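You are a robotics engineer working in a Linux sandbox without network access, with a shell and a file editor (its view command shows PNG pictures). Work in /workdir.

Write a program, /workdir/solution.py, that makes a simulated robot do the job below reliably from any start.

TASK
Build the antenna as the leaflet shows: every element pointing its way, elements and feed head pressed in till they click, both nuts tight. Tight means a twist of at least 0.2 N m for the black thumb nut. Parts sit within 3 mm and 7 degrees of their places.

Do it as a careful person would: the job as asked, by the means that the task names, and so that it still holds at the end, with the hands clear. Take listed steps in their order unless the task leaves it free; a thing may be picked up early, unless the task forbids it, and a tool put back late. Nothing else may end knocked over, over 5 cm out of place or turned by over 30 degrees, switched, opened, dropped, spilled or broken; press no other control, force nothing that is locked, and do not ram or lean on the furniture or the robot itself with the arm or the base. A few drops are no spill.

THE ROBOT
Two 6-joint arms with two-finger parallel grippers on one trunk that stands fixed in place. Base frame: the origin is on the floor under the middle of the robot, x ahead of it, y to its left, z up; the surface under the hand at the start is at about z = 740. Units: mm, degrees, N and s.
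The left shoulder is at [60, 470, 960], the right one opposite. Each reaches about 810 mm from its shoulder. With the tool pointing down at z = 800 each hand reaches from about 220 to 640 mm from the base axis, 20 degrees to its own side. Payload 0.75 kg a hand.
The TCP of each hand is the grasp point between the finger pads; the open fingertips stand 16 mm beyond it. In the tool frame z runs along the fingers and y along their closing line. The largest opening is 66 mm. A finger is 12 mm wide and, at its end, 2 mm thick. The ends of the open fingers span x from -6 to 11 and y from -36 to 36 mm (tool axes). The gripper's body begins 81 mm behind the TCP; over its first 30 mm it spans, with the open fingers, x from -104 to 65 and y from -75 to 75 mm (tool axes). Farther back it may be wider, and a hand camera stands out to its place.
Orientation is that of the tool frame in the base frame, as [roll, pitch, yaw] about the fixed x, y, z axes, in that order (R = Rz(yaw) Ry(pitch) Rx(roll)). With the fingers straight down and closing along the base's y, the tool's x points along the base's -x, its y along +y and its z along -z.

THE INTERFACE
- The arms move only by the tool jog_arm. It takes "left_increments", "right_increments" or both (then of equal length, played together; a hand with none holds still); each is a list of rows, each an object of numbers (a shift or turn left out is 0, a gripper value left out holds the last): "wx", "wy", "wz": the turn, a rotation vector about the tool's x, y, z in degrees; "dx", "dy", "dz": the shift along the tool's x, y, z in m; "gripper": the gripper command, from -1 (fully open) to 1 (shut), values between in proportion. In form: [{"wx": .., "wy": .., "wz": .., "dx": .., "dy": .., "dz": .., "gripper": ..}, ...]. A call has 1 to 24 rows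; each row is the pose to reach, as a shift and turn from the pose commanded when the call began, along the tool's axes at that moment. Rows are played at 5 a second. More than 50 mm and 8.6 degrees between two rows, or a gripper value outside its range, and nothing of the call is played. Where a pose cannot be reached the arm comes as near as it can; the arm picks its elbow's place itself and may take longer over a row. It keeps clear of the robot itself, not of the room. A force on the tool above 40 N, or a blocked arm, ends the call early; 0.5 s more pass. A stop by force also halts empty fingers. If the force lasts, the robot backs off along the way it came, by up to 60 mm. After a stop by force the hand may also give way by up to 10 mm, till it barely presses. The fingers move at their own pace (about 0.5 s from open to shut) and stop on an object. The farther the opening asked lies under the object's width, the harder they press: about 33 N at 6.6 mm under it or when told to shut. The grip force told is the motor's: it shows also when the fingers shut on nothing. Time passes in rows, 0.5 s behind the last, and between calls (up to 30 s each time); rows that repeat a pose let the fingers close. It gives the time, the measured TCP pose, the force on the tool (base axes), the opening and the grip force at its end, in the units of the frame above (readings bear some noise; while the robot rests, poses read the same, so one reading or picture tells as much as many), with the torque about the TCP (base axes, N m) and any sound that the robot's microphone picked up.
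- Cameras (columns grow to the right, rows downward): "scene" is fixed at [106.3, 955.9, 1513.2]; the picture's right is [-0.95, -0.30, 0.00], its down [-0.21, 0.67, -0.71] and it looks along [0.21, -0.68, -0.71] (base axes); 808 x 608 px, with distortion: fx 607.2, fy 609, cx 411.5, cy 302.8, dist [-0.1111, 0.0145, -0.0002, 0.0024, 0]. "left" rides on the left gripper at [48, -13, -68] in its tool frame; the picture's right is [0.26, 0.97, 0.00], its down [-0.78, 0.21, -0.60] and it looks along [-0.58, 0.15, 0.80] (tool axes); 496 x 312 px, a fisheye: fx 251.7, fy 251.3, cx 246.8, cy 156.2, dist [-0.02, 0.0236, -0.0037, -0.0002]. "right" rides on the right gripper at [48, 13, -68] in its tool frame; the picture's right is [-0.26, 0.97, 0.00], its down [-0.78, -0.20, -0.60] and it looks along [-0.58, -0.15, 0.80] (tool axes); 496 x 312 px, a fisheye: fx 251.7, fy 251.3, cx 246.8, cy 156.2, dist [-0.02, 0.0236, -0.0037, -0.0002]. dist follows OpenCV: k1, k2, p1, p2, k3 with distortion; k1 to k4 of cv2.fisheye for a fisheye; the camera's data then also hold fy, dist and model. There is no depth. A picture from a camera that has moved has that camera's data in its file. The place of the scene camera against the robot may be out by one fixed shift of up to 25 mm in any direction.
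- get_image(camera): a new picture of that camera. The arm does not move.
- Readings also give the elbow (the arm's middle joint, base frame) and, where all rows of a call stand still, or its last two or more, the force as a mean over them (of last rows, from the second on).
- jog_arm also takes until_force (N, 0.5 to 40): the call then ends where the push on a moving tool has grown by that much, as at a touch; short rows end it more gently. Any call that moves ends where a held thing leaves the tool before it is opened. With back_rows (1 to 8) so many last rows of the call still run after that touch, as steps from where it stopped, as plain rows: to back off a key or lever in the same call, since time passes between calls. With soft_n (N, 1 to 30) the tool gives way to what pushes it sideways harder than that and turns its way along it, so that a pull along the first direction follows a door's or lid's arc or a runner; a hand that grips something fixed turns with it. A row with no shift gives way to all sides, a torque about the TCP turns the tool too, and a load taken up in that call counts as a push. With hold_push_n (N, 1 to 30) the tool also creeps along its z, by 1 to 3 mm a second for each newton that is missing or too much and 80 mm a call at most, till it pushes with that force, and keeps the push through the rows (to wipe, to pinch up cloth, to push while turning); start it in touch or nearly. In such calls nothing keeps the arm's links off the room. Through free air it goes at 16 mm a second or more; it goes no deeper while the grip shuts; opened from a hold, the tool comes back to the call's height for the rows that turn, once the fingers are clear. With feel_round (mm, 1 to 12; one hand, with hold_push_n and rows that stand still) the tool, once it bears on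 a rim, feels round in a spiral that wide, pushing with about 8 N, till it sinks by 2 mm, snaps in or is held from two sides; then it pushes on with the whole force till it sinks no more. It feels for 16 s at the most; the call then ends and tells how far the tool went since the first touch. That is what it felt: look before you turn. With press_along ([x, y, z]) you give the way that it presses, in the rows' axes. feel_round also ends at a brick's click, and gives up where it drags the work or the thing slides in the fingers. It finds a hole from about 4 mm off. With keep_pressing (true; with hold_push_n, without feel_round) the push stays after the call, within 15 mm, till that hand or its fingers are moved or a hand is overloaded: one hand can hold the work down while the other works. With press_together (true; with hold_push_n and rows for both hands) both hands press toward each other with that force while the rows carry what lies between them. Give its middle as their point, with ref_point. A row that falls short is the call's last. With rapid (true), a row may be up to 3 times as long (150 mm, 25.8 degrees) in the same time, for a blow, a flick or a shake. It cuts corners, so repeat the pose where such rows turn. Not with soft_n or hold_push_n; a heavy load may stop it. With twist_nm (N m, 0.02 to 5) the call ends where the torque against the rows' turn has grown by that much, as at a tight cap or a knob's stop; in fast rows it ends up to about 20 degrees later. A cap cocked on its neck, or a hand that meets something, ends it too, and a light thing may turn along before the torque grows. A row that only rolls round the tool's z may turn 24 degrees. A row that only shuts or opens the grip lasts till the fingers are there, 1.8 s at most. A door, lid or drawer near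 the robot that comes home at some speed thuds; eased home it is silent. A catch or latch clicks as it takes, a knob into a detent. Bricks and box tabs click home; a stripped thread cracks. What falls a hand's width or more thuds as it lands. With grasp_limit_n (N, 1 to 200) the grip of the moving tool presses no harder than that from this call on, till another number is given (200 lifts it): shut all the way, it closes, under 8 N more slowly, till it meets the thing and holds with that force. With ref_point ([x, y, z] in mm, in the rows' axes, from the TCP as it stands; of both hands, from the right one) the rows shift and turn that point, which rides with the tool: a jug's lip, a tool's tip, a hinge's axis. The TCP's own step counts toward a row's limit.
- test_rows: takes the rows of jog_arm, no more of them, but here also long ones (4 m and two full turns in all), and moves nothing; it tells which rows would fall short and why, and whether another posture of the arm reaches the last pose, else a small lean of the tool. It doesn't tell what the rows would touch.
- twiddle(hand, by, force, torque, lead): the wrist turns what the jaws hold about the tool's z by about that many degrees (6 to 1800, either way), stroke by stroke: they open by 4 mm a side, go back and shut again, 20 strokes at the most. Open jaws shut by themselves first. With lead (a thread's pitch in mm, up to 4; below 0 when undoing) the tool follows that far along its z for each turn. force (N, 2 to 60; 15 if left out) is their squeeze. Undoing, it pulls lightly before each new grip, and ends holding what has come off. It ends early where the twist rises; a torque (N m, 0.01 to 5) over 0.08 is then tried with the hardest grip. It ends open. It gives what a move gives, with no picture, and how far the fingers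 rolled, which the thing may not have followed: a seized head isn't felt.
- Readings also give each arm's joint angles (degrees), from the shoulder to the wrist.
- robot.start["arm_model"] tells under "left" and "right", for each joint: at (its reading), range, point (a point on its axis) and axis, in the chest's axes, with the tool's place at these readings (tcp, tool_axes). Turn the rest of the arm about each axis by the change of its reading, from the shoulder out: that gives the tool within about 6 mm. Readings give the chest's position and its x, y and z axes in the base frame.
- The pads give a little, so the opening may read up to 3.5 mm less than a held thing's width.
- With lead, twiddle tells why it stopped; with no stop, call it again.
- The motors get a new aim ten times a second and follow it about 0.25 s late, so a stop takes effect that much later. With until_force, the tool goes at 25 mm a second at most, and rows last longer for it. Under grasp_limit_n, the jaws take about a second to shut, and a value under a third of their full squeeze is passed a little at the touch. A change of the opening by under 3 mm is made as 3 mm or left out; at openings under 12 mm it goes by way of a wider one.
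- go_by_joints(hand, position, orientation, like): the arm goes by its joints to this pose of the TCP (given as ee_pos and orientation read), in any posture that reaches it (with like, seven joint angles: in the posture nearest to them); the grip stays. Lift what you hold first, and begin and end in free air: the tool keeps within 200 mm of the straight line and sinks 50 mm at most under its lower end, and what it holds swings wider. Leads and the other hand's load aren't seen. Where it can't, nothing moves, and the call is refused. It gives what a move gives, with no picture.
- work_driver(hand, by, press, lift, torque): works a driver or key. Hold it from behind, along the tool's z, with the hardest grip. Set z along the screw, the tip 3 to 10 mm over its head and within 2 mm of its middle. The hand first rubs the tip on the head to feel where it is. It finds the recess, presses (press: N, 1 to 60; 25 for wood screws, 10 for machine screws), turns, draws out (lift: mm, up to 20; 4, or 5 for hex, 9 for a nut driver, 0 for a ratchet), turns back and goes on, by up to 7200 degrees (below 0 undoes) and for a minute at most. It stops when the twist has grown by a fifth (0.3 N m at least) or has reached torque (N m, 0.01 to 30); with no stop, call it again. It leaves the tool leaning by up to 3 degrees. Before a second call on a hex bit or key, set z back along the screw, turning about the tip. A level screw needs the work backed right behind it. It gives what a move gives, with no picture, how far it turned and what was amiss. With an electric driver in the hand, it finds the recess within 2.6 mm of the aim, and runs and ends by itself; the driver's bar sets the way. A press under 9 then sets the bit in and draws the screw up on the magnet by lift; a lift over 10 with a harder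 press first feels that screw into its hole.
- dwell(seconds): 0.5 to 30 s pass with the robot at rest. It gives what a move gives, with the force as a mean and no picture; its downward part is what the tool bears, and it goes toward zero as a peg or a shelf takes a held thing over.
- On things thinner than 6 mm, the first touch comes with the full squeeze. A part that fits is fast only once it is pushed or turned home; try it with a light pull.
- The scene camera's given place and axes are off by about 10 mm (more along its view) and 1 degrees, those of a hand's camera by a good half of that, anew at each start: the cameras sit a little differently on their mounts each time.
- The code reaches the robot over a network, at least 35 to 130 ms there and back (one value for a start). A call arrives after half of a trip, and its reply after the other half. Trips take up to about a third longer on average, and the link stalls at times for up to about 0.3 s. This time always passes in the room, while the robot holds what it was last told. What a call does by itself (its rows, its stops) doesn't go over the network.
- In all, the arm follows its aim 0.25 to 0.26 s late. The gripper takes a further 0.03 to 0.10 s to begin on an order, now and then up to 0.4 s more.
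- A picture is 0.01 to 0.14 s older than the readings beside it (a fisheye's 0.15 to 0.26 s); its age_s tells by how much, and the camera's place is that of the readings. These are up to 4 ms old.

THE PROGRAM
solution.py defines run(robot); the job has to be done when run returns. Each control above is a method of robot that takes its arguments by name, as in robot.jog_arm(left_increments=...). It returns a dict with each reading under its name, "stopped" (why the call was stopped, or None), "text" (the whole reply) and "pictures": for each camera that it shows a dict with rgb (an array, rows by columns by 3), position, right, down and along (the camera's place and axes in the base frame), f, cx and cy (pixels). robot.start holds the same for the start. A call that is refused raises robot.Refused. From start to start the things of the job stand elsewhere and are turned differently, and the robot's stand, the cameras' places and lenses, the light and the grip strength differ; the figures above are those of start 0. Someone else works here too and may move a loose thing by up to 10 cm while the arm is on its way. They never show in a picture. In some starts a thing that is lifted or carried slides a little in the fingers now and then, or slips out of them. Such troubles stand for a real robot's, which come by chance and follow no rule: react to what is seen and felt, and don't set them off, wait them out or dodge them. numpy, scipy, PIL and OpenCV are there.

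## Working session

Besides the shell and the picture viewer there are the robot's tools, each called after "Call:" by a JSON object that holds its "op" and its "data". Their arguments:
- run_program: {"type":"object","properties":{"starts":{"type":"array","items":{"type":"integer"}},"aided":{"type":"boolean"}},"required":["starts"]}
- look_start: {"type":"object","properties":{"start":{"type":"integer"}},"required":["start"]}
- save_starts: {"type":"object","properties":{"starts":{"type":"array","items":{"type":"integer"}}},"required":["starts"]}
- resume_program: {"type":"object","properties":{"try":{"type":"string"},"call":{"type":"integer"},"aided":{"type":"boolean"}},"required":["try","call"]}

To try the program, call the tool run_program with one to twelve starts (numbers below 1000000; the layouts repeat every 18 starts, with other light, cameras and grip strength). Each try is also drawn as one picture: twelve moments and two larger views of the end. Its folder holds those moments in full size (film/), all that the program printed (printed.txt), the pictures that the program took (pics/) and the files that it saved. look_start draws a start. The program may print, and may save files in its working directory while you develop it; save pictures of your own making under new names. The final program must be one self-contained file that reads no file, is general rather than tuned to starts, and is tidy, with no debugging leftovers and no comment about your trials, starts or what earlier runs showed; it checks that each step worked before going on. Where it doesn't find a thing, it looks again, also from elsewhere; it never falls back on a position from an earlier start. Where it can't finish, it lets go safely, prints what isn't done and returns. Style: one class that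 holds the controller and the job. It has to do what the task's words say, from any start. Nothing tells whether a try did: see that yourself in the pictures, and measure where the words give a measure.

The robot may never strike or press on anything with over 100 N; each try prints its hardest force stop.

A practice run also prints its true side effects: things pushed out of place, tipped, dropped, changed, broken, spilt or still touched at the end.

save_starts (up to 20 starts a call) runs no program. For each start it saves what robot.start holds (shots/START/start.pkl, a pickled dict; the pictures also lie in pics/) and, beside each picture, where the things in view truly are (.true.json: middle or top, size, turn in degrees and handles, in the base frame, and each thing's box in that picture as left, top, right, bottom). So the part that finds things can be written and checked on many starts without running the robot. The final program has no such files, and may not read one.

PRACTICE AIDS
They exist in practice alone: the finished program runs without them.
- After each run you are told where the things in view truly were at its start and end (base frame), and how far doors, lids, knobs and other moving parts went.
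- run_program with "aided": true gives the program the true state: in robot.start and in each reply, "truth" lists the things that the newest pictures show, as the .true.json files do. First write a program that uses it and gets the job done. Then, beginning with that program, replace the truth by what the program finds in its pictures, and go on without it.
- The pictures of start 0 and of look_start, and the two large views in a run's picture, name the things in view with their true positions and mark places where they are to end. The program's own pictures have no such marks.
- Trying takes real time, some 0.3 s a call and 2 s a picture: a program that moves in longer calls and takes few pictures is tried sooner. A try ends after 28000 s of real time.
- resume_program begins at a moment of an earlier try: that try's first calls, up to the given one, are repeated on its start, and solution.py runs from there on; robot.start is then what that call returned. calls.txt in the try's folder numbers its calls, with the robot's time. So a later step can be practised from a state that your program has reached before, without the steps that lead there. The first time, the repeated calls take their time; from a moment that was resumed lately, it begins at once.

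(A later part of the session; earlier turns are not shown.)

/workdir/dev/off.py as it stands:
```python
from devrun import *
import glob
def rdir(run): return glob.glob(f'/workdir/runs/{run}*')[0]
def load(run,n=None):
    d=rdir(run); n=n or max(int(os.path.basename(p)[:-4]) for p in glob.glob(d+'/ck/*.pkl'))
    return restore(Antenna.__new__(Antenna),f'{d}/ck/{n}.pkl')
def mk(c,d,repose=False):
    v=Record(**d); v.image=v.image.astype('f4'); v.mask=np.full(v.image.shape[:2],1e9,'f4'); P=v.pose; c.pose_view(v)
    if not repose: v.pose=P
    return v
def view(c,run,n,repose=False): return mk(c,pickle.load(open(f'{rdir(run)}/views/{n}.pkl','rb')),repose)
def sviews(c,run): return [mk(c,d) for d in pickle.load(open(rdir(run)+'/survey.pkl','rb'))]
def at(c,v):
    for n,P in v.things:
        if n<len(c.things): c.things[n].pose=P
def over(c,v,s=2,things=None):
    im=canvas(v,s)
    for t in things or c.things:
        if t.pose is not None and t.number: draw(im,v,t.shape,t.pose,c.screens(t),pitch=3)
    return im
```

```bash
cd /workdir; cat src/d_see.py; cat src/a_geo.py | head -50; cat dev/fh.py; cat dev/t4.py
```

```text
# ---------------------------------------------------------------- pictures: fitting shapes to their edges

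def project(view, points):
    """Pixels of points given in the frame of a fisheye camera."""
    radius = np.hypot(points[..., 0], points[..., 1]) + 1e-9
    angle = np.minimum(np.arctan2(radius, points[..., 2]), 1.5)
    scale = angle * np.polyval([*view.dist[::-1], 1], angle ** 2) / radius
    return points[..., :2] * scale[..., None] * view.focal + view.centre


def rays(view, pixels):
    flat = (np.asarray(pixels, float) - view.centre) / view.focal
    radius = norm(flat, axis=-1, keepdims=True) + 1e-9
    angle = radius
    for _ in range(5):
        angle = radius / np.polyval([*view.dist[::-1], 1], angle ** 2)
    return np.concatenate([flat / radius * np.sin(angle), np.cos(angle)], -1)


def sample(image, pixels):
    grid = pixels.reshape(len(pixels), -1, 2).astype(np.float32)
    values = cv2.remap(image, grid, None, cv2.INTER_LINEAR, borderMode=cv2.BORDER_REPLICATE)
    return values.reshape(pixels.shape[:-1] + image.shape[2:])


def in_sight(view, points, screens=()):
    """Which points (camera frame) lie in the picture, clear of the fingers and of screens: (shape, pose, margin)."""
    pixels = project(view, points)
    size = np.array(view.mask.shape[::-1])
    seen = ((pixels > 3) & (pixels < size - 4)).all(1)
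    column, row = np.clip(pixels.round().astype(int), 0, size - 1).T
    seen &= view.mask[row, column] > norm(points, axis=1)
    for shape, pose, margin in screens:
        local = inv(pose) @ view.pose
        ends, eye = apply(local, points), local[:3, 3]
        course = unit(ends - eye)
        near = seen & (norm(np.cross(course, shape.middle - eye), axis=1) < shape.radius + margin)
        if near.any():
            seen[near] = entry(shape, eye, (ends - .4 * course)[near], margin) > 1
    return seen


def edge_points(view, shape, pose, screens=(), pitch=3.):
    """Points on the visible edges of a shape, with their pixels and the edges' normals in the picture."""
    local = inv(view.pose) @ pose
    eye, edges = inv(local)[:3, 3], shape.edges
    front = [np.einsum('ij,ij->i', edges[:, k:k + 3], eye - edges[:, :3]) > 0 for k in (6, 9)]
    crease = front[0] & front[1] & (edges[:, 18] > 0)
    shown = (front[0] != front[1]) | crease | (edges[:, 19] < 0)
    edges, crease = edges[shown], crease[shown]
    length = norm(project(view, apply(local, edges[:, :3])) - project(view, apply(local, edges[:, 3:6])), axis=1)
    counts = np.where(length > .8, np.clip(length / pitch, 1, 40), 0).astype(int)
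    index = np.repeat(np.arange(len(edges)), counts)
    share = (np.arange(len(index)) - np.repeat(np.cumsum(counts) - counts, counts) + .5) / counts[index]
    points = edges[index, :3] + share[:, None] * (edges[index, 3:6] - edges[index, :3])
    seen = in_sight(view, apply(local, points), [(shape, pose, 0.), *screens])
    points, edges, crease = points[seen], edges[index[seen]], crease[index[seen]]
    ahead = apply(local, points)
    pixels = project(view, ahead)
    slopes = np.stack([project(view, ahead + .01 * axis) - pixels for axis in np.eye(3)], -1) / .01
    along, away = (np.einsum('nij,nj->ni', slopes, way @ local[:3, :3].T)
                   for way in (edges[:, 3:6] - edges[:, :3], edges[:, 12:15]))
    normals = unit(along[:, ::-1] * [1, -1])
    normals *= np.where((normals * away).sum(1, keepdims=True) < 0, -1, 1)
    return Record(points=points, ahead=ahead, pixels=pixels, normals=normals, crease=crease,
                  paint=edges[:, 15:18] * ~crease[:, None], slope=np.einsum('ni,nij->nj', normals, slopes))


def response(paint, change):
    """How well a change of colour per pixel, going outward across an edge, suits the edge's paint."""
    return np.where(paint.any(-1), -(paint * change).sum(-1), .8 * norm(change, axis=-1))


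def match_edges(view, found, reach):
    """Adds to edge points the offset (pixels) and the strength of the best edge within reach."""
    steps = np.arange(-reach - 1.5, reach + 1.6, .5)
    line = found.pixels[:, None] + steps[:, None] * found.normals[:, None]
    side = found.normals[:, None, ::-1] * [1, -1]
    profile = sum(sample(view.image, line + k * side) for k in (-1, 0, 1)) / 3 * view.gain
    answer = response(found.paint[:, None], (profile[:, 4:] - profile[:, :-4]) / 2)
    steps, inner = steps[3:-3], answer[:, 1:-1]
    peaks = (inner >= answer[:, :-2]) & (inner > answer[:, 2:])
    best = (peaks * np.sqrt(np.maximum(inner, 0)) * np.exp(-(steps / (reach + .5)) ** 2)).argmax(1)
    rows = np.arange(len(best))
    before, peak, after = (answer[rows, best + k] for k in range(3))
    found.offset = steps[best] + np.clip(.25 * (after - before) / (2 * peak - before - after + 1e-9), -.25, .25)
    found.strength = np.clip(peak / .04 - .4, 0, 1) * peaks[rows, best]
    return found


def screens_before(views, points, screens):
    """Those screens that come near the lines of sight to the points."""
    points = points[::len(points) // 40 + 1]
    return [(shape, pose, margin) for shape, pose, margin in screens if any(
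        entry(shape, apply(inv(pose), view.pose[:3, 3]), apply(inv(pose), points), 12.).min() < 1 for view in views)]


def fit(views, shape, guess, spread, screens=(), reaches=(5, 3, 2, 1.5), start=None, about=None):
    """The pose of a shape that suits the pictures best. spread: how far it may lie from guess along and about the axes
    of a frame (its own unless told). Gives the pose, what the pictures tell of it and the share of edge points that agree.
    Blur makes painted and bare things look fatter or thinner than they are; that is fitted along with the pose."""
    pose, local = guess if start is None else start, np.eye(4) if about is None else inv(about) @ guess
    measure = np.eye(8)
    measure[:6, :6] = np.kron(np.eye(2), local[:3, :3])
    measure[:3, 3:6] = np.radians(np.cross(local[:3, 3], local[:3, :3].T).T)
    stiffness = measure.T / np.square([*spread, .4, .4]) @ measure
    for reach in reaches:
        matches = [(view, edge_points(view, shape, pose, screens)) for view in views]
        matches = [(view, match_edges(view, found, reach)) for view, found in matches if len(found.points)]
        if not matches:
            return Record(pose=pose, score=0., count=0, good=np.zeros(0), knowledge=np.zeros((6, 6)))
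        slope = np.vstack([found.slope @ view.pose[:3, :3].T @ pose[:3, :3] for view, found in matches])
        points, offset, strength, crease, paint = (np.concatenate([getattr(found, name) for _, found in matches])
                                                   for name in ('points', 'offset', 'strength', 'crease', 'paint'))
        jacobian = np.c_[slope, np.radians(np.cross(points, slope)), paint.any(1), ~paint.any(1) & ~crease]
        astray, step = np.r_[to_step(inv(guess) @ pose), 0, 0], np.zeros(8)
        for width in reach * np.array([1, .6, .4, .3, .3]):
            weight = strength * np.where(crease, .5, 1) / (1 + ((offset - jacobian @ step) / width) ** 2) ** 2 / reach
            step = np.linalg.solve(jacobian.T * weight @ jacobian + stiffness, jacobian.T @ (weight * offset) - stiffness @ astray)
        pose = pose @ to_pose(step[:6])
        good = strength * np.exp(-(offset - jacobian @ step) ** 2)
    return Record(pose=pose, good=good[~crease], count=(~crease).sum(), score=good[~crease].sum() / max((~crease).sum(), 1),
                  knowledge=(jacobian.T * good ** 2 @ jacobian)[:6, :6] / 4)


def slide(view, shape, pose, reach, screens=(), step=2):
    """Shifts the drawing of a shape over the picture. Gives the best score and the turn of the camera that it means."""
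    found = edge_points(view, shape, pose, screens, 5.)
    if len(found.points) < 8:
        return 0., np.eye(4)
    keep = np.linspace(0, len(found.points) - 1, min(len(found.points), 160)).astype(int)
    ahead, normals, paint = found.ahead[keep], found.normals[keep], found.paint[keep]
    middle = unit(unit(ahead).mean(0))
    across = unit(np.cross(middle, [0, 1, .01]))
    grid = np.arange(-reach, reach + .1, step) / view.focal[0]
    turns = Rotation.from_rotvec([a * across + b * np.cross(middle, across) for a in grid for b in grid]).as_matrix()
    pixels = project(view, ahead @ turns.transpose(0, 2, 1))
    soft = cv2.GaussianBlur(view.image, (0, 0), step / 2)
    change = (sample(soft, pixels + normals) - sample(soft, pixels - normals)) * view.gain / 2
    scores = (np.tanh(response(paint, change) / .06) * np.where(paint.any(1), 1, .5)).mean(1)
    best = np.eye(4)
    best[:3, :3] = turns[scores.argmax()]
    return scores.max(), best

"""Builds the two-boom antenna with two arms, guided by the hand cameras."""
import functools
import itertools
import re
from types import SimpleNamespace as Record

import cv2
import numpy as np
from numpy.linalg import inv, norm
from scipy.optimize import least_squares
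from scipy.spatial import ConvexHull
from scipy.spatial.transform import Rotation

cv2.setNumThreads(1)


# ---------------------------------------------------------------- poses (4 x 4 or stacks of them, mm and degrees)

def move(x=0., y=0., z=0.):
    pose = np.zeros(np.broadcast(x, y, z).shape + (4, 4)) + np.eye(4)
    pose[..., 0, 3], pose[..., 1, 3], pose[..., 2, 3] = x, y, z
    return pose


def turn(axis, angle):
    i, j = {'x': (1, 2), 'y': (2, 0), 'z': (0, 1)}[axis]
    pose = np.zeros(np.shape(angle) + (4, 4)) + np.eye(4)
    pose[..., i, i] = pose[..., j, j] = np.cos(np.radians(angle))
    pose[..., j, i] = np.sin(np.radians(angle))
    pose[..., i, j] = -pose[..., j, i]
    return pose


def to_pose(step):
    step = np.array(step, float)
    pose = move(*step.T[:3])
    pose[..., :3, :3] = Rotation.from_rotvec(step[..., 3:], degrees=True).as_matrix()
    return pose


def to_step(pose):
    return np.concatenate([pose[..., :3, 3], Rotation.from_matrix(pose[..., :3, :3]).as_rotvec(degrees=True)], -1)


def apply(pose, points):
    points = np.asarray(points, float)
    shift = pose[..., :3, 3] if points.ndim == 1 else pose[..., None, :3, 3]
    return points @ np.swapaxes(pose[..., :3, :3], -1, -2) + shift


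from off import *
import re
def gather(kindname,pat,runs='035'):
    out=[]
    for f in sorted(glob.glob(f'/workdir/runs/{runs}_*/notes.txt')):
        run=f.split('/')[-2]; k=None
        for l in open(f):
            m=re.search(r'route (\w+ [a-z ]+)(\d+)',l)
            if m: k=int(m[2]) if kindname in m[1] else None
            m=re.search(r'v(\d+) '+pat,l)
            if m and k: out.append((run,int(m[1]),k))
    return out
C={}
def item(run,n,k):
    c=C.get(run) or load(run); C[run]=c; v=view(c,run,n); at(c,v); t=c.things[k]
    return v,t.pose,screens_before([v],apply(t.pose,t.shape.cloud),c.screens(t)),v.arms[v.side<0][0]
def rounded(h,r):
    d=np.array([p for p in itertools.product((-1,0,1),repeat=3) if 0<sum(map(abs,p))]); 
    return np.vstack([box(*np.outer(np.array(h)-r,(-1,1)))+r*unit(x.astype(float)) for x in d])
def model(h=11,hz=11,b=1.7,R=3.5,dz=.05,paint='white',n=12,rnd=0):
    body=rounded((h,h,hz),b) if rnd else bevelled(np.array((h,h,hz)),b)
    return make_shape([(body,paint),(box((-3.9, 3.9), (-3.9, 3.9), (-25, -hz)), 'metal')],outline(ring(R,hz+dz,n),'brass'))
if __name__=='__main__':
    G=gather('feed','load own'); seen={}; I=[]
    for g in G:
        seen[g[0]]=seen.get(g[0],0)+1
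        if seen[g[0]]%3==1: I.append(item(*g))
    print(len(I))
    def sc(**k):
        S=model(**k); R=[fit([v],S,P,[2.5,.7,2.5,1,3,1],s,(8,5,3,2,1.5),about=H) for v,P,s,H in I]; s=np.array([r.score for r in R]); print(k,np.percentile(s,(20,50,80)).round(2),s.mean().round(3),flush=True)
    sc(n=6)
    for R in (4,4.3,4.6): sc(R=R,dz=.5)
    for dz in (.05,1): sc(R=4.3,dz=dz)
    for b in (1.2,2.2,2.8): sc(R=4.3,dz=.5,b=b)
    for b in (2.5,3.3,4): sc(R=4.3,dz=.5,b=b,rnd=1)
    for hz in (10,10.5,11.5): sc(R=4.3,dz=.5,hz=hz)
    sc(R=4.3,dz=.5,paint='metal')
from devrun import *
STOP=int(open('/workdir/dev/stop.txt').read())
def run(robot):
    c,resumed=begin(robot)
    try:
        if STOP==0: c.survey(); return
        c.steps=c.steps[:STOP]
        c.build()
    except Exception: say(traceback.format_exc())
```

```bash
cd /workdir; cat src/b_shape.py; sed -n 50,90p src/a_geo.py; cat src/e_kin.py; cat dev/devrun.py; cat dev/off.py
```

```text
# ---------------------------------------------------------------- shapes: convex solids and marks painted on them

COLOURS = ('red', 'orange', 'yellow', 'green', 'blue', 'purple')
HUES = dict(red=0, orange=27, brass=42, wood=38, yellow=53, green=135, blue=217, purple=268)


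def contrast(paint):
    """The direction in RGB in which a paint stands out from its surroundings; zero for plain metal."""
    if paint in HUES:
        rgb = np.clip(abs((HUES[paint] / 60 + np.array([0, 4, 2])) % 6 - 3) - 1, 0, 1)
        return unit(rgb - rgb.mean())
    return np.full(3, {'white': 1, 'black': -1, 'metal': 0}[paint] / 3 ** .5)


def box(x, y, z):
    return np.array(list(itertools.product(x, y, z)), float)


def bevelled(halves, bevel):
    return np.vstack([box(*np.outer(halves - bevel * (1 - axis), (-1, 1))) for axis in np.eye(3)])


def ring(radius, z, corners=16):
    angles = (np.arange(corners) + .5) * 2 * np.pi / corners
    return np.c_[radius * np.cos(angles), radius * np.sin(angles), np.full(corners, z)]


def barrel(radius, z, corners=16):
    return np.vstack([ring(radius, height, corners) for height in z])


def square(half, z):
    return ring(half * 2 ** .5, z, 4)


def outline(corners, paint):
    """The marks that bound a flat, painted polygon."""
    return [(a, b, (a + b) / 2 - corners.mean(0), paint) for a, b in zip(corners, np.roll(corners, -1, 0))]


def make_shape(solids, marks=(), spacing=4.):
    """solids: (corners, paint); marks: (start, end, direction away from the paint, paint)."""
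    planes, edges, cloud, corners = [], [], [], []
    for index, (points, paint) in enumerate(solids):
        hull = ConvexHull(points)
        faces, face_of = np.unique(hull.equations.round(4) + 0., axis=0, return_inverse=True)
        face_of = face_of.ravel()
        planes.append(faces)
        corners.append(points[hull.vertices])
        for i, triangle in enumerate(hull.simplices):
            for k, j in enumerate(hull.neighbors[i]):
                if face_of[i] < face_of[j]:
                    a, b = points[np.delete(triangle, k)]
                    first, second = faces[face_of[i], :3], faces[face_of[j], :3]
                    edges.append(np.r_[a, b, first, second, first + second, contrast(paint), first @ second < .7, index])
            a, b, c = min((np.roll(points[triangle], k, 0) for k in range(3)), key=lambda t: norm(t[1] - t[2]))
            for share in np.linspace(0, 1, 2 + int(max(norm(b - a), norm(c - a)) / spacing)):
                cloud.append(a + share * np.linspace(b - a, c - a, 2 + int(share * norm(b - c) / spacing)))
    for a, b, away, paint in marks:
        edges.append(np.r_[a, b, np.zeros(6), away, contrast(paint), 0, -1])
    padded = np.tile([0, 0, 0, -1e3], (len(planes), max(map(len, planes), default=1), 1))
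    for slot, faces in zip(padded, planes):
        slot[:len(faces)] = faces
    edges = np.array(edges)
    cloud = np.vstack(cloud or [edges[:, :3]])
    cloud = cloud[np.unique((cloud / (.8 * spacing)).round(), axis=0, return_index=True)[1]]
    bounds = np.array([(points.min(0), points.max(0)) for points in corners])
    corners = np.vstack(corners or [cloud])
    middle = (corners.min(0) + corners.max(0)) / 2
    patches = [(points.mean(0) + .7 * (points[::len(points) // 12 * 2 + 1] - points.mean(0)), paint) for points, paint in solids]
    return Record(patches=patches, planes=padded, edges=edges, cloud=cloud, corners=corners, bounds=bounds, middle=middle,
                  radius=norm(corners - middle, axis=1).max())


def distance(shape, points):
    """A lower bound of the distance of points (in the shape's frame) from the shape."""
    return (shape.planes[..., :3] @ points.T + shape.planes[..., 3:]).max(1).min(0)


def entry(shape, eye, points, margin=0.):
    """After what share of their way the lines from eye to points (in the shape's frame) enter the shape; inf if never."""
    height = shape.planes[..., :3] @ eye[:, None] + shape.planes[..., 3:] - margin
    rate = shape.planes[..., :3] @ (points - eye).T
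    rate[abs(rate) < 1e-9] = 1e-9
    crossing = -height / rate
    enter = np.maximum(np.where(rate < 0, crossing, 0).max(1), 0)
    leave = np.minimum(np.where(rate > 0, crossing, 1).min(1), 1)
    return np.where(enter < leave, enter, np.inf).min(0, initial=np.inf)


def placed(pose, point):
    """The orientation of pose at another point."""
    pose = pose.copy()
    pose[..., :3, 3] = point
    return pose


def frame(point, z, toward_x):
    """The pose at point with the given z axis, and with x as near to toward_x as may be."""
    z = unit(np.asarray(z, float))
    y = unit(np.cross(z, toward_x))
    pose = move(*point)
    pose[:3, :3] = np.c_[np.cross(y, z), y, z]
    return pose


def between(a, b, shares):
    return a @ to_pose(np.multiply.outer(shares, to_step(inv(a) @ b)))


def gap(a, b):
    """How far two poses lie apart: distance and angle."""
    step = to_step(inv(a) @ b)
    return norm(step[..., :3], axis=-1), norm(step[..., 3:], axis=-1)


def unit(vectors):
    return vectors / (norm(vectors, axis=-1, keepdims=True) + 1e-12)


def angle_between(a, b):
    return np.degrees(np.arccos(np.clip((unit(np.asarray(a, float)) * unit(np.asarray(b, float))).sum(-1), -1, 1)))


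def wrap(angle):
    return (angle + 180) % 360 - 180


# ---------------------------------------------------------------- the arms

DOWN = np.diag([-1., 1., -1., 1.])
TIP = move(3.8, 0, 15.6)                    # the grip frame, midway between the fingertips, in the tool frame
UPPER_ARM, FOREARM, HAND, BEND = 305.853, 300., 199.744, 11.227
LOWEST = np.array([-170, -95, 23, -165, 14, -170])
HIGHEST = np.array([170, 66, 170, 165, 121, 170])
SAG = np.array([0, .75, .3, 0, 0, 0])        # how far each joint rests from its aim, friction aside
FRICTION = np.array([.13, .9, .22, .08, .2, .12])   # how far each joint lags behind its aim
CAUTION = np.array([.8, .25, .8, .8, .8, .8])       # the share of that lag that is left out when a nudge turns back
STIFFNESS = np.array([4.7, 4.7, 4.7, 1.9, 1.9, 1.9])    # N m per degree
OPEN = 66.
# An arm's errors: joint offsets, give of the wrist joints under the hand's weight, the camera's seat.
USUAL_ERRORS = np.r_[0, -.2, -.15, 0, 0, 0, 0, -.3, 1.2, np.zeros(6)]
ERROR_SPREAD = np.r_[.9, .6, .6, 2, 1.6, 2.7, .3, .4, .3, [.3] * 3, [.2] * 3]


def links(side, joints):
    """The frames of the six joints (each turns about its own z or y) and of the tool."""
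    joints = np.moveaxis(joints, -1, 0)
    frames = [move(60, 470 * side, 960) @ turn('z', joints[0])]
    frames.append(frames[-1] @ turn('y', joints[1] + BEND))
    frames.append(frames[-1] @ move(z=UPPER_ARM) @ turn('y', joints[2] - BEND))
    frames.append(frames[-1] @ move(z=FOREARM) @ turn('z', joints[3]))
    frames.append(frames[-1] @ turn('y', joints[4]))
    frames.append(frames[-1] @ turn('z', joints[5]))
    return frames + [frames[-1] @ move(z=HAND)]


def solve_joints(side, tool):
    """The joint angles for a pose of the tool, elbow up; out of reach, those of the stretched arm."""
    x, y, z = np.moveaxis(tool[..., :3, 3] - HAND * tool[..., :3, 2] - (60, 470 * side, 960), -1, 0)
    cosine = (x * x + y * y + z * z - UPPER_ARM ** 2 - FOREARM ** 2) / (2 * UPPER_ARM * FOREARM)
    elbow = np.arccos(np.clip(cosine, -1, 1))
    shoulder = np.arctan2(np.hypot(x, y), z) - np.arctan2(FOREARM * np.sin(elbow), UPPER_ARM + FOREARM * np.cos(elbow))
    waist, shoulder, elbow = np.degrees([np.arctan2(y, x), shoulder, elbow])
    rest = np.moveaxis(turn('y', -shoulder - elbow) @ turn('z', -waist) @ tool, (-2, -1), (0, 1))
    wrist = np.arctan2([rest[1, 2], np.hypot(rest[0, 2], rest[1, 2]), rest[2, 1]], [rest[0, 2], rest[2, 2], -rest[2, 0]])
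    return np.stack([waist, shoulder - BEND, elbow + BEND, *np.degrees(wrist)], -1)


def leeway(joints):
    """How far the joints are from the nearest of their limits."""
    return np.minimum(joints - LOWEST, HIGHEST - joints).min(-1)


def joint_path(side, stations, pace):
    """Joint angles that lead through the stations, in steps that move the fingertips by about pace."""
    path = [np.array(stations[:1])]
    for a, b in zip(stations, stations[1:]):
        poses = links(side, np.linspace(a, b, 9))[-1] @ TIP
        far, turned = gap(poses[:-1], poses[1:])
        path.append(np.linspace(a, b, int(8 * np.maximum(far, 5 * turned).max() / pace) + 2)[1:])
    return np.vstack(path)


def give(side, joints):
    """How far the joints give way to a newton that lifts the fingertips."""
    heights = (links(side, joints + np.r_[np.zeros((1, 6)), np.eye(6)])[-1] @ TIP)[:, 2, 3]
    return np.degrees(heights[1:] - heights[0]) / 1000 / STIFFNESS


def joint_errors(side, joints, errors):
    """What has to be added to the readings of the joints to get their true angles."""
    frames = links(side, joints)
    lever = apply(frames[5], [-44, -3, 100]) - frames[3][..., :3, 3]
    torques = [.0069 * (lever[..., 0] * link[..., 1, axis] - lever[..., 1] * link[..., 0, axis])
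               for link, axis in zip(frames[3:], (2, 1, 2))]
    return errors[:6] + np.stack([0 * torques[0]] * 3 + torques, -1) * np.r_[0, 0, 0, errors[6:9]]


def grip_pose(side, readings, errors):
    return links(side, readings + joint_errors(side, readings, errors))[-1] @ TIP


def calibrate(arms, boom):
    """Finds the arms' errors and the lower boom's place from all sightings of that boom."""
    def misfit(values):
        pose = move(*values[:2], BOOM_TOP) @ turn('z', values[2])
        rows = [values[2:3]]
        for arm, errors in zip(arms, values[3:].reshape(2, -1)):
            rows.append((errors - USUAL_ERRORS) / ERROR_SPREAD)
            if arm.sightings:
                readings, seen, root = map(np.array, zip(*arm.sightings))
                cameras = grip_pose(arm.side, readings, errors) @ to_pose(errors[9:]) @ arm.mount
                off = np.einsum('nij,nj->ni', root, to_step(inv(cameras @ seen) @ pose))
                size = (off ** 2).sum(1, keepdims=True) / 30 + 1e-9
                rows.append((off * np.sqrt(np.log1p(size) / size)).ravel())
        return np.concatenate(rows)
    values = np.r_[to_step(boom)[[0, 1, 5]], arms[0].errors, arms[1].errors]
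    values = least_squares(misfit, values, x_scale='jac', max_nfev=15).x
    arms[0].errors, arms[1].errors = values[3:].reshape(2, -1)
    return move(*values[:2], BOOM_TOP) @ turn('z', values[2])

import sys,os,time,traceback; sys.path.insert(0,'/workdir/dev')
from dbg import *
import main
T0=time.time(); LIMIT=11000
def say(*a):
    with open('notes.txt','a') as f: print(*a,file=f)
class Proxy:
    def __init__(s,robot,n=0): s.robot=robot; s.n=n; s.start=robot.start; s.Refused=robot.Refused; s.pics=0
    def __getattr__(s,name):
        f=getattr(s.robot,name)
        def g(**k):
            s.n+=1; r=f(**k)
            if time.time()-T0>LIMIT: raise TimeoutError('dev limit')
            if name=='get_image': s.pics+=1
            else:
                rows=k.get('left_increments') or k.get('right_increments')
                with open('log.pkl','ab') as fh: pickle.dump((s.n,name,sys._getframe(2).f_code.co_name if name=='jog_arm' else '',{a:(len(b),b[-1]) if 'incr' in a else b for a,b in k.items()},{a:b for a,b in r.items() if a.startswith(('left_','right_')) or a in('t','stopped')}),fh)
                txt=[l for l in r['text'].split('\n') if l.strip() and not l.startswith(('left_','right_','chest','t:','left joints','right joints','stops so far'))]
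                if k.get('until_force')==.5 and r['stopped'] and 'heard' not in r['text']: pass
                elif txt and name!='dwell' or 'hold_push_n' in k and 'twist_nm' not in k or 'heard' in r['text']: say(f'   #{s.n}',name,*[f'{a[:6]}={b}' for a,b in k.items() if 'incr' not in a and a not in('hand','press_along')],' | '.join(txt).replace('; the commanded pose is now the measured one','').replace('tool went since the first touch','went').replace('it sank and bears again, or is held from two sides','sank')[:400])
            return r
        return g
def P6(P): return None if P is None else np.r_[P[:3,3],Rotation.from_matrix(P[:3,:3]).as_euler('xyz',degrees=True)].round(1).tolist()
def nm(t): return f'{t.paint} {t.kind}{t.number}'
class Dev(Antenna):
    def look(s,arm):
        v=super().look(arm); os.makedirs('views',exist_ok=True); s.nv=getattr(s,'nv',0)+1; v.n=s.nv
        d=dict(vars(v),image=v.image.astype('u1'),mask=None,things=[(t.number,t.pose) for t in s.things],arms=[(a.pose,a.opening) for a in s.arms],mount=arm.mount,call=s.robot.n)
        pickle.dump(d,open(f'views/{s.nv}.pkl','wb')); return v
    def save(s,tag):
        s.read(s.robot.dwell(seconds=.5)); os.makedirs('ck',exist_ok=True)
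        st={k:v for k,v in vars(s).items() if k not in('robot','reply')}
        masks=[a.masks for a in s.arms]
        for a in s.arms: a.masks={}
        keep=[(t,t.grasps) for t in s.things if hasattr(t,'grasps')]
        for t,_ in keep: t.grasps=None
        pickle.dump(st,open(f'ck/{s.robot.n}.pkl','wb'))
        for t,g in keep: t.grasps=g
        for a,m in zip(s.arms,masks): a.masks=m
        say(f'== ck {s.robot.n} {tag} t={s.reply["t"]:.0f} real={time.time()-T0:.0f} cpu={time.process_time():.0f} view={getattr(s,"nv",0)}')
def restore(c,path):
    st=pickle.load(open(path,'rb')); vars(c).update(st); G={}; refresh(c)
    for t in c.things:
        if hasattr(t,'grasps'):
            if (t.kind,t.paint) not in G: G[t.kind,t.paint]=make_grasps(t.kind,t.shape)
            t.grasps=G[t.kind,t.paint]; t.same,t.alike,t.resting=attitudes(t.kind,t.shape)
    for t in c.things: vars(t).setdefault('vain_searches',0)
    if not hasattr(c.steps[0],'begun'): c.steps=c.leaflet_steps()
    c.snapped=False
    if not hasattr(c,'dice'): c.dice=np.random.default_rng(0)
    return c
def begin(robot,cls=Dev):
    if robot.start['t']>1:
        path=open('/workdir/dev/resume.txt').read().strip(); c=restore(cls.__new__(cls),path)
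        c.robot=Proxy(robot,int(os.path.basename(path)[:-4])); c.read(robot.start); return c,True
    return cls(Proxy(robot)),False
def gs(g):
    P=g['pose']; return 'w%.0f p%s z%s y%s'%(g['width'],P[:3,3].round(1).tolist(),P[:3,2].round(2).tolist(),P[:3,1].round(1).tolist())
def st(P): return to_step(P).round(1).tolist()
def wrapm(name,report):
    f=getattr(Antenna,name)
    def g(s,*a,**k):
        pre=report(s,None,*a,**k); r=f(s,*a,**k); report(s,(r,pre),*a,**k); return r
    setattr(Dev,name,g)
LAST={}
_fit=main.fit
def fit2(*a,**k):
    r=_fit(*a,**k); LAST.setdefault('fits',[]).append(r); del LAST['fits'][:-60]; return r
main.fit=fit2
def r_route(s,o,t,*a,**k):
    if o and not getattr(s,'quiet',0): say(f' #{s.robot.n} route',nm(t),'%.1f'%o[0].cost,*[a.name[0]+' '+gs(g) for a,g in o[0].holds or []],'ASKEW' if o[0].holds and o[0].stance is not None and o[0].stance['width']>o[0].holds[0][1]['width'] else '')
def r_confirm(s,o,t,v):
    if not o: LAST['fits']=[]; return t.pose
    F=LAST['fits']; say(f'  v{s.nv} confirm',o[0],st(inv(o[1])@t.pose),'head %.1f'%headroom(t.shape,t.pose),'flat %.2f/%d free %.2f last %.2f/%d'%(F[-3].score,F[-3].count,F[-2].score,F[-1].score,F[-1].count))
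def r_load(s,o,a,v):
    if not o:
        r=s.fit_load(a,[v],a.load.pose[None]); say(f'  v{s.nv} load','own' if v.side==a.side else 'other',st(inv(a.load.pose)@r.pose),'sc %.2f/%d'%(r.score,r.count),'ex'*a.examined)
def r_examine(s,o,a):
    if not o: LAST['fits']=[]; return a.grasp['pose'].copy()
    F=LAST['fits']; say(f'  v{s.nv} examine',st(o[1]@inv(a.grasp['pose'])),'firm',a.grasp['firm'],'merits',[round(merit(f)) for f in F[1:7]],'best %.2f/%d'%(lambda b:(b.score,b.count))(max(F,key=merit)),len(F))
def r_site(s,o,v,step):
    if o: b=LAST['fits'][-1]; LAST['site']=o[0]; say('   site',st(inv(step.base.pose@step.place)@o[0]),'sc %.2f/%d'%(b.score,b.count))
def r_press(s,o,a,*x,**k):
    r=st(inv(LAST['site'])@a.load.pose) if a.load and 'site' in LAST else None
    if not o: return r
    say('   feel',o[1],'->',r,s.snapped,a.opening)
def r_press2(s,o,a,forces):
    if not o: return a.pose,s.robot.n
    say('   press','held' if a.load else 'thumb','calls',s.robot.n-o[1][1]-1,(a.pose[:3,3]-o[1][0][:3,3]).round(1),'SNAP' if s.snapped else 'no',LAST.pop('F',''))
def r_bear(s,o,a,p,f,**k):
    if o and 'until_force' in k: LAST['F']=LAST.get('F','')+str(np.round(s.reply[a.name+'_contact_force']).astype(int).tolist()).replace(' ','')

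def r_inspect(s,o,t,goal,v):
    if o: b=LAST['fits'][-1]; say(f'  v{s.nv} inspect',st(inv(goal)@b.pose),'sc %.2f/%d'%(b.score,b.count))
def quiet(name):
    f=getattr(Antenna,name)
    def g(s,*a,**k):
        s.quiet=getattr(s,'quiet',0)+1
        try: return f(s,*a,**k)
        finally: s.quiet-=1
    setattr(Dev,name,g)
quiet('foresee')
main.print=lambda *a: say('!!',*a)
def r_settle(s,o,a,goal,tol,point=(0,0,0)):
    if not o: LAST['trace']=[(a.pose,a.joints)]; return s.robot.n
    T=LAST.pop('trace')
    if not o[0] or s.robot.n-o[1]>8:
        say('   settle',o[0],s.robot.n-o[1],(apply(a.pose,point)-apply(goal,point)).round(1),st(a.pose@inv(goal))[3:])
        say('     trace',a.joints.round(),*[(apply(P,point)-apply(goal,point)).round(1).tolist() for P,J in T]); say('     tracej',*[(J-a.joints).round(2).tolist() for P,J in T])
def r_follow(s,o,a,*x,**k):
    if o and 'M' in LAST: LAST['M'].append(s.reply[a.name+'_moment'][2])
    if o and 'trace' in LAST: LAST['trace'].append((a.pose,a.joints))
def r_grip(s,o,a,t,g):
    if not o: return a.pose
    say(f'  #{s.robot.n} grip',a.name,a.opening,'moved',st(inv(o[1])@a.pose))
for n,r in dict(follow=r_follow,route=r_route,confirm=r_confirm,measure_load=r_load,site=r_site,settle=r_settle,grip=r_grip,feel_in=r_press,press=r_press2,bear=r_bear,inspect=r_inspect,examine=r_examine).items(): wrapm(n,r)
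def refresh(c):
    for t in c.things:
        if t.kind=='element': t.shape=element(t.paint)
        if t.number==0: t.shape=robot_base()
        if t.kind=='feed head': t.shape=feed_head()
        if t.kind=='nut': t.shape=thumb_nut()
        if t.kind=='stand': t.shape=stand()
        if t.kind=='base plate': t.shape=base_plate()
        if t.kind=='spacer': t.shape=spacer(t.paint)
        if t.kind=='upper boom': t.shape=upper_boom()

def r_wring(s,o,a,p,idle):
    if not o: LAST['M']=[]
    else: say('   wring',o[0],'idle',idle,LAST.pop('M'),a.opening)
def r_tighten(s,o,step):
    if o: say('   tight h %.1f'%s.offset(step.base.pose@step.place,step.thing)[1])
def r_stroke(s,o,seat):
    if o: say('   stroke',o[0][0].name,len(o[0][1]),lean(o[0][1][0]).round())
def r_carry(s,o,step):
    if o: s.save(f'step {s.steps.index(step)} {step.paint} {step.kind}')
def r_survey(s,o):
    if o: say(P6(s.boom.pose),[len(a.sightings) for a in s.arms],[t.kind for t in s.things[23:]],'missing',[nm(t) for t in s.missing()]); s.save('survey')
def r_reloc(s,o,t,p):
    if not o: say('  relocate',nm(t),P6(t.pose))
def r_search(s,o,t,*a):
    say('  search',nm(t),*([P6(t.pose)] if o else ['...']))
for n,r in dict(wring=r_wring,tighten=r_tighten,stroke=r_stroke,carry_out=r_carry,survey=r_survey,search=r_search).items(): wrapm(n,r)
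quiet('relocate'); _rl=Dev.relocate
def _reloc(s,t,*p):
    say('  relocate',nm(t),P6(t.pose)); r=_rl(s,t,*p); say('  relocated',r,P6(t.pose)); return r
Dev.relocate=_reloc
def _manage(action,*a):
    try: action(*a); return True
    except (RuntimeError,ValueError) as e:
        say('!!',e if isinstance(e,RuntimeError) else traceback.format_exc()); return False
Dev.manage=staticmethod(_manage)

def r_lift(s,o,a):
    if not o: return a.pose
    d=a.pose[:3,3]-o[1][:3,3]
    if norm(d[:2])>8 or d[2]>50: say('   lift',d.round())
wrapm('lift_out',r_lift)
from devrun import *
import glob
def rdir(run): return glob.glob(f'/workdir/runs/{run}*')[0]
def load(run,n=None):
    d=rdir(run); n=n or max(int(os.path.basename(p)[:-4]) for p in glob.glob(d+'/ck/*.pkl'))
    return restore(Antenna.__new__(Antenna),f'{d}/ck/{n}.pkl')
def mk(c,d,repose=False):
    v=Record(**d); v.image=v.image.astype('f4'); v.mask=np.full(v.image.shape[:2],1e9,'f4'); P=v.pose; c.pose_view(v)
    if not repose: v.pose=P
    return v
def view(c,run,n,repose=False): return mk(c,pickle.load(open(f'{rdir(run)}/views/{n}.pkl','rb')),repose)
def sviews(c,run): return [mk(c,d) for d in pickle.load(open(rdir(run)+'/survey.pkl','rb'))]
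def at(c,v):
    for n,P in v.things:
        if n<len(c.things): c.things[n].pose=P
def over(c,v,s=2,things=None):
    im=canvas(v,s)
    for t in things or c.things:
        if t.pose is not None and t.number: draw(im,v,t.shape,t.pose,c.screens(t),pitch=3)
    return im
```

```bash
cd /workdir; cat src/f_find.py; cat dev/lg.py dev/sv.py dev/zm.py
```

```text
# ---------------------------------------------------------------- pictures: finding things

BRIGHTNESS = {'metal': 1.15, 'white': 1.4, 'bright white': 2.1}
TINTS = dict(red=(-14, 13, .3), orange=(14, 41, .3), brass=(32, 60, .33), wood=(26, 54, .17), yellow=(47, 86, .22),
             green=(100, 170, .27), blue=(199, 235, .42), purple=(241, 293, .27))     # hues from and to, least saturation


def make_view(picture):
    """gain makes the bench top's colour (1, 1, 1); mask holds the depth from which each pixel is hidden."""
    image = picture['rgb'].astype(np.float32)
    return Record(image=image, dist=np.array(picture['dist']), focal=np.array([picture['f'], picture['fy']]),
                  centre=np.array([picture['cx'], picture['cy']]), gain=1 / np.median(image[:70].reshape(-1, 3), 0),
                  mask=np.full(image.shape[:2], 1e9, np.float32))


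def find_mount(view, width):
    """The camera's true seat in the grip frame, from a view of the open fingers posed at its nominal seat."""
    fingers, camera, tries = finger_outline(width), view.pose, []
    for depth in range(-18, 19, 6):
        point = camera[:3, 2] * depth
        swing = slide(view, fingers, move(*point), 60, step=3)[1]
        start = move(*apply(camera @ swing @ inv(camera), point))
        tries.append(fit([view], fingers, np.eye(4), [6, 6, 6, .3, .3, .3], start=start, reaches=(8, 5, 3, 2)))
    best = max(tries, key=lambda result: result.score)
    return inv(best.pose) @ camera, best.score


def finger_mask(view, mount, width):
    """The depth at which each line of sight of a hand's camera meets that hand's fingers."""
    height, breadth = view.mask.shape
    pixels = np.stack(np.meshgrid(np.arange(0, breadth, 2), np.arange(0, height, 2)), -1).reshape(-1, 2) + .5
    fingers = make_shape([(finger_solid(side, width, depths), 'black') for side in (1, -1) for depths in ((0, 53), (53, 63, 80))],
                         spacing=50)
    depth = 1e3 * entry(fingers, mount[:3, 3], apply(mount, rays(view, pixels) * 1e3), .6)
    depth = cv2.erode(depth.reshape(height // 2, -1).astype(np.float32), np.ones((3, 3)))
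    return cv2.resize(depth, (breadth, height), interpolation=cv2.INTER_NEAREST)


def painted(view, paint, colours):
    """Which of these colours of a view may be the given paint."""
    grey = (colours * view.gain * [.88, 1, 1.14]).astype(np.float32)
    hue, saturation, value = np.moveaxis(cv2.cvtColor(grey.reshape(-1, 1, 3), cv2.COLOR_RGB2HSV).reshape(grey.shape), -1, 0)
    if paint in BRIGHTNESS:
        return (saturation < .2) & (value > BRIGHTNESS[paint])
    if paint == 'black':
        return value < .68
    low, high, least = TINTS[paint]
    return ((hue - low) % 360 < high - low) & (saturation > least) & (value > .45)


def blobs(view, paint, screens=()):
    """The lines of sight to the patches of a paint that lie beside the screens, and the angles (radians) that they span."""
    area = (painted(view, paint, view.image) & (view.mask > 1e3)).astype(np.uint8)
    rows, columns = np.nonzero(area)
    area[rows, columns] = in_sight(view, rays(view, np.c_[columns, rows]) * 900, screens)
    if paint not in HUES:
        area = cv2.morphologyEx(area, cv2.MORPH_OPEN, cv2.getStructuringElement(cv2.MORPH_ELLIPSE, (7, 7)))
    _, _, stats, middles = cv2.connectedComponentsWithStats(area)
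    keep = stats[1:, 4] > 4
    return rays(view, middles[1:][keep]) @ view.pose[:3, :3].T, np.sqrt(stats[1:, 4][keep]) / view.focal[0]


def at_height(eye, courses, height):
    return eye + courses * (height - eye[..., 2:]) / np.minimum(courses[..., 2:], -1e-3)


def band_pose(views, height, wanted, screens=()):
    """The level pose of a boom that explains most patches of the bands' colours, and how many of its bands show."""
    points, colours = [np.zeros((0, 3))], []
    for view, (index, colour) in itertools.product(views, enumerate(COLOURS)):
        found = at_height(view.pose[:3, 3], blobs(view, colour, screens)[0], height - 3)
        found = found[abs(found[:, 0] - 450) < 350]
        points.append(found)
        colours += [index] * len(found)
    points, colours = np.vstack(points)[:, :2], np.array(colours, int)
    few = np.unique(np.c_[(points / 8).round(), colours], axis=0, return_index=True)[1]
    first, second = (index.ravel() for index in np.meshgrid(few, few))
    course, best = points[first] - points[second], (0., np.eye(4))
    for a, b in itertools.combinations(range(len(BANDS)), 2):
        span = BANDS[a, 1] - BANDS[b, 1]
        pairs = (colours[first] == a // 2) & (colours[second] == b // 2) & (abs(norm(course, axis=1) - span) < 6)
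        poses = (move(*points[first[pairs]].T, height) @ turn('z', np.degrees(np.arctan2(*(course[pairs] * [-1, 1]).T)))
                 @ move(*-BANDS[a]))
        poses = poses[wanted(poses)]
        if span > 80 and len(poses):
            bands = apply(poses, BANDS)[..., :2]
            scores = sum(np.exp(-(norm(bands[:, k, None] - points[colours == k // 2], axis=-1).min(1, initial=99) / 6) ** 2)
                         for k in range(len(BANDS)))
            best = max(best, (scores.max(), poses[scores.argmax()]), key=lambda pair: pair[0])
    return best[::-1]


def plan_view(views, area, height, screens):
    """The directions of the edges in a map of the bench at one height, with cells of 2 mm."""
    cells = np.stack(np.meshgrid(np.arange(*area[0], 2.), np.arange(*area[1], 2.), height, indexing='ij'), -1)[:, :, 0]
    total, weights = 0, 1e-30
    for view in views:
        ahead = apply(inv(view.pose), cells.reshape(-1, 3))
        weight = in_sight(view, ahead, screens) * (100 * (view.pose[2, 3] - height) / (ahead ** 2).sum(1)) ** 6
        weight = weight.reshape(cells.shape[:2] + (1,))
        total = total + weight * view.gain * sample(view.image, project(view, ahead.reshape(cells.shape)))
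        weights = weights + weight
    known = cv2.erode((weights > 1e-20).astype(np.uint8), np.ones((7, 7)))[..., None]
    return Record(cells=cells, slopes=np.gradient(cv2.GaussianBlur(total / weights, (0, 0), .8), axis=(0, 1)) * known)


def outline_poses(plan, shape, yaws, count):
    """The level poses at which the edges of a shape at its height zero suit a map best."""
    edges = shape.edges[(abs(shape.edges[:, [2, 5]]).max(1) < .1) & (shape.edges[:, 19] >= 0)]
    points = np.vstack([np.linspace(edge[[0, 1, 2, 12, 13, 14]], edge[[3, 4, 5, 12, 13, 14]],
                                    2 + int(norm(edge[:3] - edge[3:6]) / 2)) for edge in edges])
    slopes = [slope @ -edges[0, 15:18] for slope in plan.slopes]
    slopes = (slopes / (np.hypot(*slopes) + .04)).astype(np.float32)
    size, scores = int(shape.radius / 2) + 2, []
    for yaw in yaws:
        cells = tuple((apply(turn('z', yaw), points[:, :3])[:, :2] / 2).round().astype(int).T + size)
        kernels = np.zeros((2, 2 * size + 1, 2 * size + 1), np.float32)
        for kernel, normals in zip(kernels, unit(apply(turn('z', yaw), points[:, 3:])[:, :2]).T):
            np.add.at(kernel, cells, normals / len(points))
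        scores.append(sum(cv2.filter2D(slope, -1, kernel, borderType=cv2.BORDER_CONSTANT)
                          for slope, kernel in zip(slopes, kernels)))
    turns, scores, poses = np.argmax(scores, 0), np.max(scores, 0), []
    for _ in range(count):
        cell = np.unravel_index(scores.argmax(), scores.shape)
        poses.append(move(*plan.cells[cell]) @ turn('z', yaws[turns[cell]]))
        scores[norm(plan.cells - plan.cells[cell], axis=-1) < 20] = -1
    return poses


def meeting_points(views, paint, screens, wanted, highest):
    """Where lines of sight to patches of a paint meet; with a single view, where they reach the bench."""
    found = [(view.pose[:3, 3], course, span, index) for index, view in enumerate(views)
             for course, span in zip(*blobs(view, paint, screens))]
    if not found:
        return []
    eyes, courses, spans, owners = map(np.array, zip(*found))
    heights = TABLE + np.r_[9, 6:highest:3]
    points = np.stack([at_height(eyes, courses, height) for height in heights], 1)
    size = spans[:, None] * norm(points - eyes[:, None], axis=-1)
    ray, level = np.nonzero((size > 13) & (size < 42) & wanted(points))
    points, used = points[ray, level], np.unique(ray)
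    if not len(used):
        return []
    agree = np.exp(-(norm(np.cross(points[:, None] - eyes[used], courses[used]), axis=-1) / 5) ** 2)
    result = []
    while len(result) < 12:
        support = sum(agree[:, owners[used] == owner].max(1) for owner in set(owners[used]))
        best = (support * np.where(level == 0, 1, .85)).argmax()
        if support[best] < min(1.4, .9 * len(views)):
            break
        result.append(points[best])
        taken = agree[best] > .1
        agree[:, taken] = 0
        agree[np.isin(ray, used[taken])] = 0
    return result


def nearest_views(views, point, screens, count):
    seeing = [view for view in views if in_sight(view, apply(inv(view.pose), [point]), screens)[0]]
    return sorted(seeing, key=lambda view: norm(view.pose[:3, 3] - point))[:count]


def paint_share(views, points, paint, screens):
    """For each point, the share of the views seeing it that show the paint there."""
    hits, seen = .1, .25
    for view in views:
        ahead = apply(inv(view.pose), points.reshape(-1, 3))
        visible = in_sight(view, ahead, screens)
        hits = hits + (visible & painted(view, paint, sample(view.image, project(view, ahead))))
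        seen = seen + visible
    return (hits / seen).reshape(points.shape[:-1])


def rod_poses(views, thing, hub, screens):
    """Poses of an element with its hub at a point: for the likeliest ways of its rod, each way that its peg may point."""
    end, slopes = thing.shape.corners[:, 0].max(), np.r_[-60:-12:4, -12:33:3, 33:70:4]
    poses = (move(*hub) @ turn('z', np.arange(0, 360, 2.))[:, None] @ turn('y', slopes)).reshape(-1, 4, 4)
    poses = poses[apply(poses, [end, 0, 0])[:, 2] > TABLE - 2]
    left, rod, right = (paint_share(views, apply(poses, np.linspace([18, y, 0], [end - 17, y, 0], 4)), 'metal', screens).mean(1)
                        for y in (11, 0, -11))
    cap = paint_share(views, apply(poses, [end - 6, 0, 0]), thing.paint, screens)
    scores, best = rod - (left + right) / 4 + cap - .3 * abs(poses[:, 2, 0]), []
    least = scores.max() - .4
    while len(best) < 4 and scores.max() > least:
        best.append(scores.argmax())
        scores[angle_between(poses[:, :3, 0], poses[best[-1], :3, 0]) < 15] = -1
    return (poses[best, None] @ turn('x', np.arange(0, 360, 45.))).reshape(-1, 4, 4)


def slipped_poses(views, thing, pinch, screens, count=6):
    """The poses, of those into which a part can slide or swing in a pinch, that suit the paints in the views best."""
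    angle, x, z = (axis.ravel() for axis in np.meshgrid(range(-90, 91, 5), range(-21, 22, 3), range(-9, 10, 3)))
    poses = pinch @ turn('y', angle) @ move(x, 0, z) @ inv(pinch) @ thing.pose
    scores = -abs(angle) / 400 - np.hypot(x, z) / 150 - 9 * (distance(thing.shape, apply(inv(poses), pinch[:3, 3])) > 2)
    for points, paint in thing.shape.patches:
        scores += paint_share(views, apply(poses, points), paint, screens).mean(1) * (.5 if paint == 'metal' else 1)
    best = []
    for _ in range(count):
        best.append(scores.argmax())
        scores[(abs(angle - angle[best[-1]]) < 8) & (np.hypot(x - x[best[-1]], z - z[best[-1]]) < 5)] = -9
    return poses[best]


def merit(result):
    """Counts the edges that a fit explains against those that it leaves unexplained."""
    return (result.good - .45).sum()


def clearly_best(expected, other):
    return other if merit(other) > merit(expected) + 2 + .05 * expected.count else expected


def best_fit(views, shape, guesses, spread, screens, reach=4):
    """The best fit from any of the guesses that keeps above the bench."""
    screens = screens_before(views, apply(guesses, shape.cloud).reshape(-1, 3), screens)
    tries = [fit(views, shape, guess, spread, screens, (reach, reach / 2)) for guess in guesses if headroom(shape, guess) > -9]
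    tries = [fit(views, shape, result.pose, spread, screens, (3, 2, 1.5)) for result in sorted(tries, key=merit)[-4:]]
    return max((result for result in tries if result.count > 8 and headroom(shape, result.pose) > -6), key=merit,
               default=Record(pose=guesses[0], score=0., count=0, good=np.zeros(0)))


def find_part(views, thing, point, screens):
    """The best fit of a small part around a point."""
    views = nearest_views(views, point, screens, 4)
    if views and thing.kind == 'element':
        guesses = rod_poses(views, thing, point, screens)
    else:
        two_ways = thing.kind != 'spacer'
        upright = turn('z', np.arange(0, 90 if thing.kind == 'feed head' else 1, 18.))
        lying = turn('z', np.arange(0, 360 if two_ways else 180, 20.)) @ turn('x', 90)
        guesses = move(*point) @ np.concatenate([upright, lying] + [upright @ turn('x', 180)] * two_ways)
    return best_fit(views, thing.shape, guesses, [5, 5, 5, 8, 8, 8], screens)

from off import *
def log(run):
    L=[]; f=open(f'/workdir/runs/{run}/log.pkl','rb')
    while 1:
        try: L.append(pickle.load(f))
        except EOFError: return L
def tool(r,a):
    T=move(*r[a+'_ee_pos']); T[:3,:3]=Rotation.from_euler('xyz',r[a+'_orientation'],degrees=True).as_matrix(); return T
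def show(run,a,b):
    for n,name,who,k,r in log(run):
        if a<=n<=b and name=='jog_arm':
            arm='left' if 'left_increments' in k else 'right'; cnt,row=k[arm+'_increments']; T=tool(r,arm)
            print(n,who,arm[0],cnt,np.round([row[x]*s for x,s in zip(('dx','dy','dz','wx','wy','wz'),(1e3,)*3+(1,)*3)],1).tolist(),{x[:6]:y for x,y in k.items() if 'incr' not in x and x!='press_along'},'tip',(T@TIP)[:3,3].round(1).tolist(),'J',solve_joints(1 if arm=='left' else -1,T).round(1).tolist(),'F',np.round(r[arm+'_contact_force']).astype(int).tolist(),r[arm+'_gripper_width'],'STOP'*bool(r['stopped']))
if __name__=='__main__': show(sys.argv[1],int(sys.argv[2]),int(sys.argv[3]))
from off import *
def shown(items,cols=3,s=1.2):
    ims=[]; C={}
    for run,n in items:
        c=C.setdefault(run,None) or load(run); C[run]=c
        v=view(c,run,n); at(c,v); im=over(c,v,s); cv2.putText(im,f'{run[-2:]}:{n}',(5,20),0,.7,(255,255,0),2); ims.append(im)
    mont(ims,min(cols,len(ims)) if len(ims)!=4 else 2)
if __name__=='__main__':
    items=[]
    for a in sys.argv[1:]:
        if a.isdigit(): items.append((run,int(a)))
        else: run=a
    shown(items)
from off import *
def zoom(items,cols=6,S=4,R=38,refit=True):
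    ims=[]; C={}
    for run,n,k in items:
        c=C.get(run) or load(run); C[run]=c; v=view(c,run,n); at(c,v); t=c.things[k]; P=t.pose
        side=[a for a in c.arms if a.side==v.side][0]
        if refit: r=fit([v],t.shape,P,[2,.5,1.2,1,3,1],c.screens(t),(8,5,3,2,1.5),about=v.arms[v.side<0][0]); P=r.pose
        f=match_edges(v,edge_points(v,t.shape,P,c.screens(t)),1.5); cx,cy=project(v,apply(inv(v.pose)@P,np.zeros(3)))
        M=np.array([[S,0,-(cx-R)*S],[0,S,-(cy-R)*S]]); im=cv2.warpAffine(v.image,M,(2*R*S,2*R*S),flags=cv2.INTER_CUBIC).clip(0,255).astype('u1')
        for p,nn,o,s,cr in zip(f.pixels,f.normals,f.offset,f.strength,f.crease):
            q=(M@np.r_[p,1]).astype(int); cv2.circle(im,tuple(q.tolist()),1,(0,0,255) if cr else (0,200,0) if s*np.exp(-o*o)>.5 else (255,0,0),-1)
        cv2.putText(im,f'{run[-2:]}:{n}'+(' %.2f/%d'%(r.score,r.count) if refit else ''),(5,15),0,.5,(255,255,0),2); ims.append(im)
    mont(ims,cols)
if __name__=='__main__':
    items=[]
    for a in sys.argv[1:]:
        if a.isdigit(): items.append((run,int(a),k))
        elif a[0]=='t': k=int(a[1:])
        else: run=a
    zoom(items)
```

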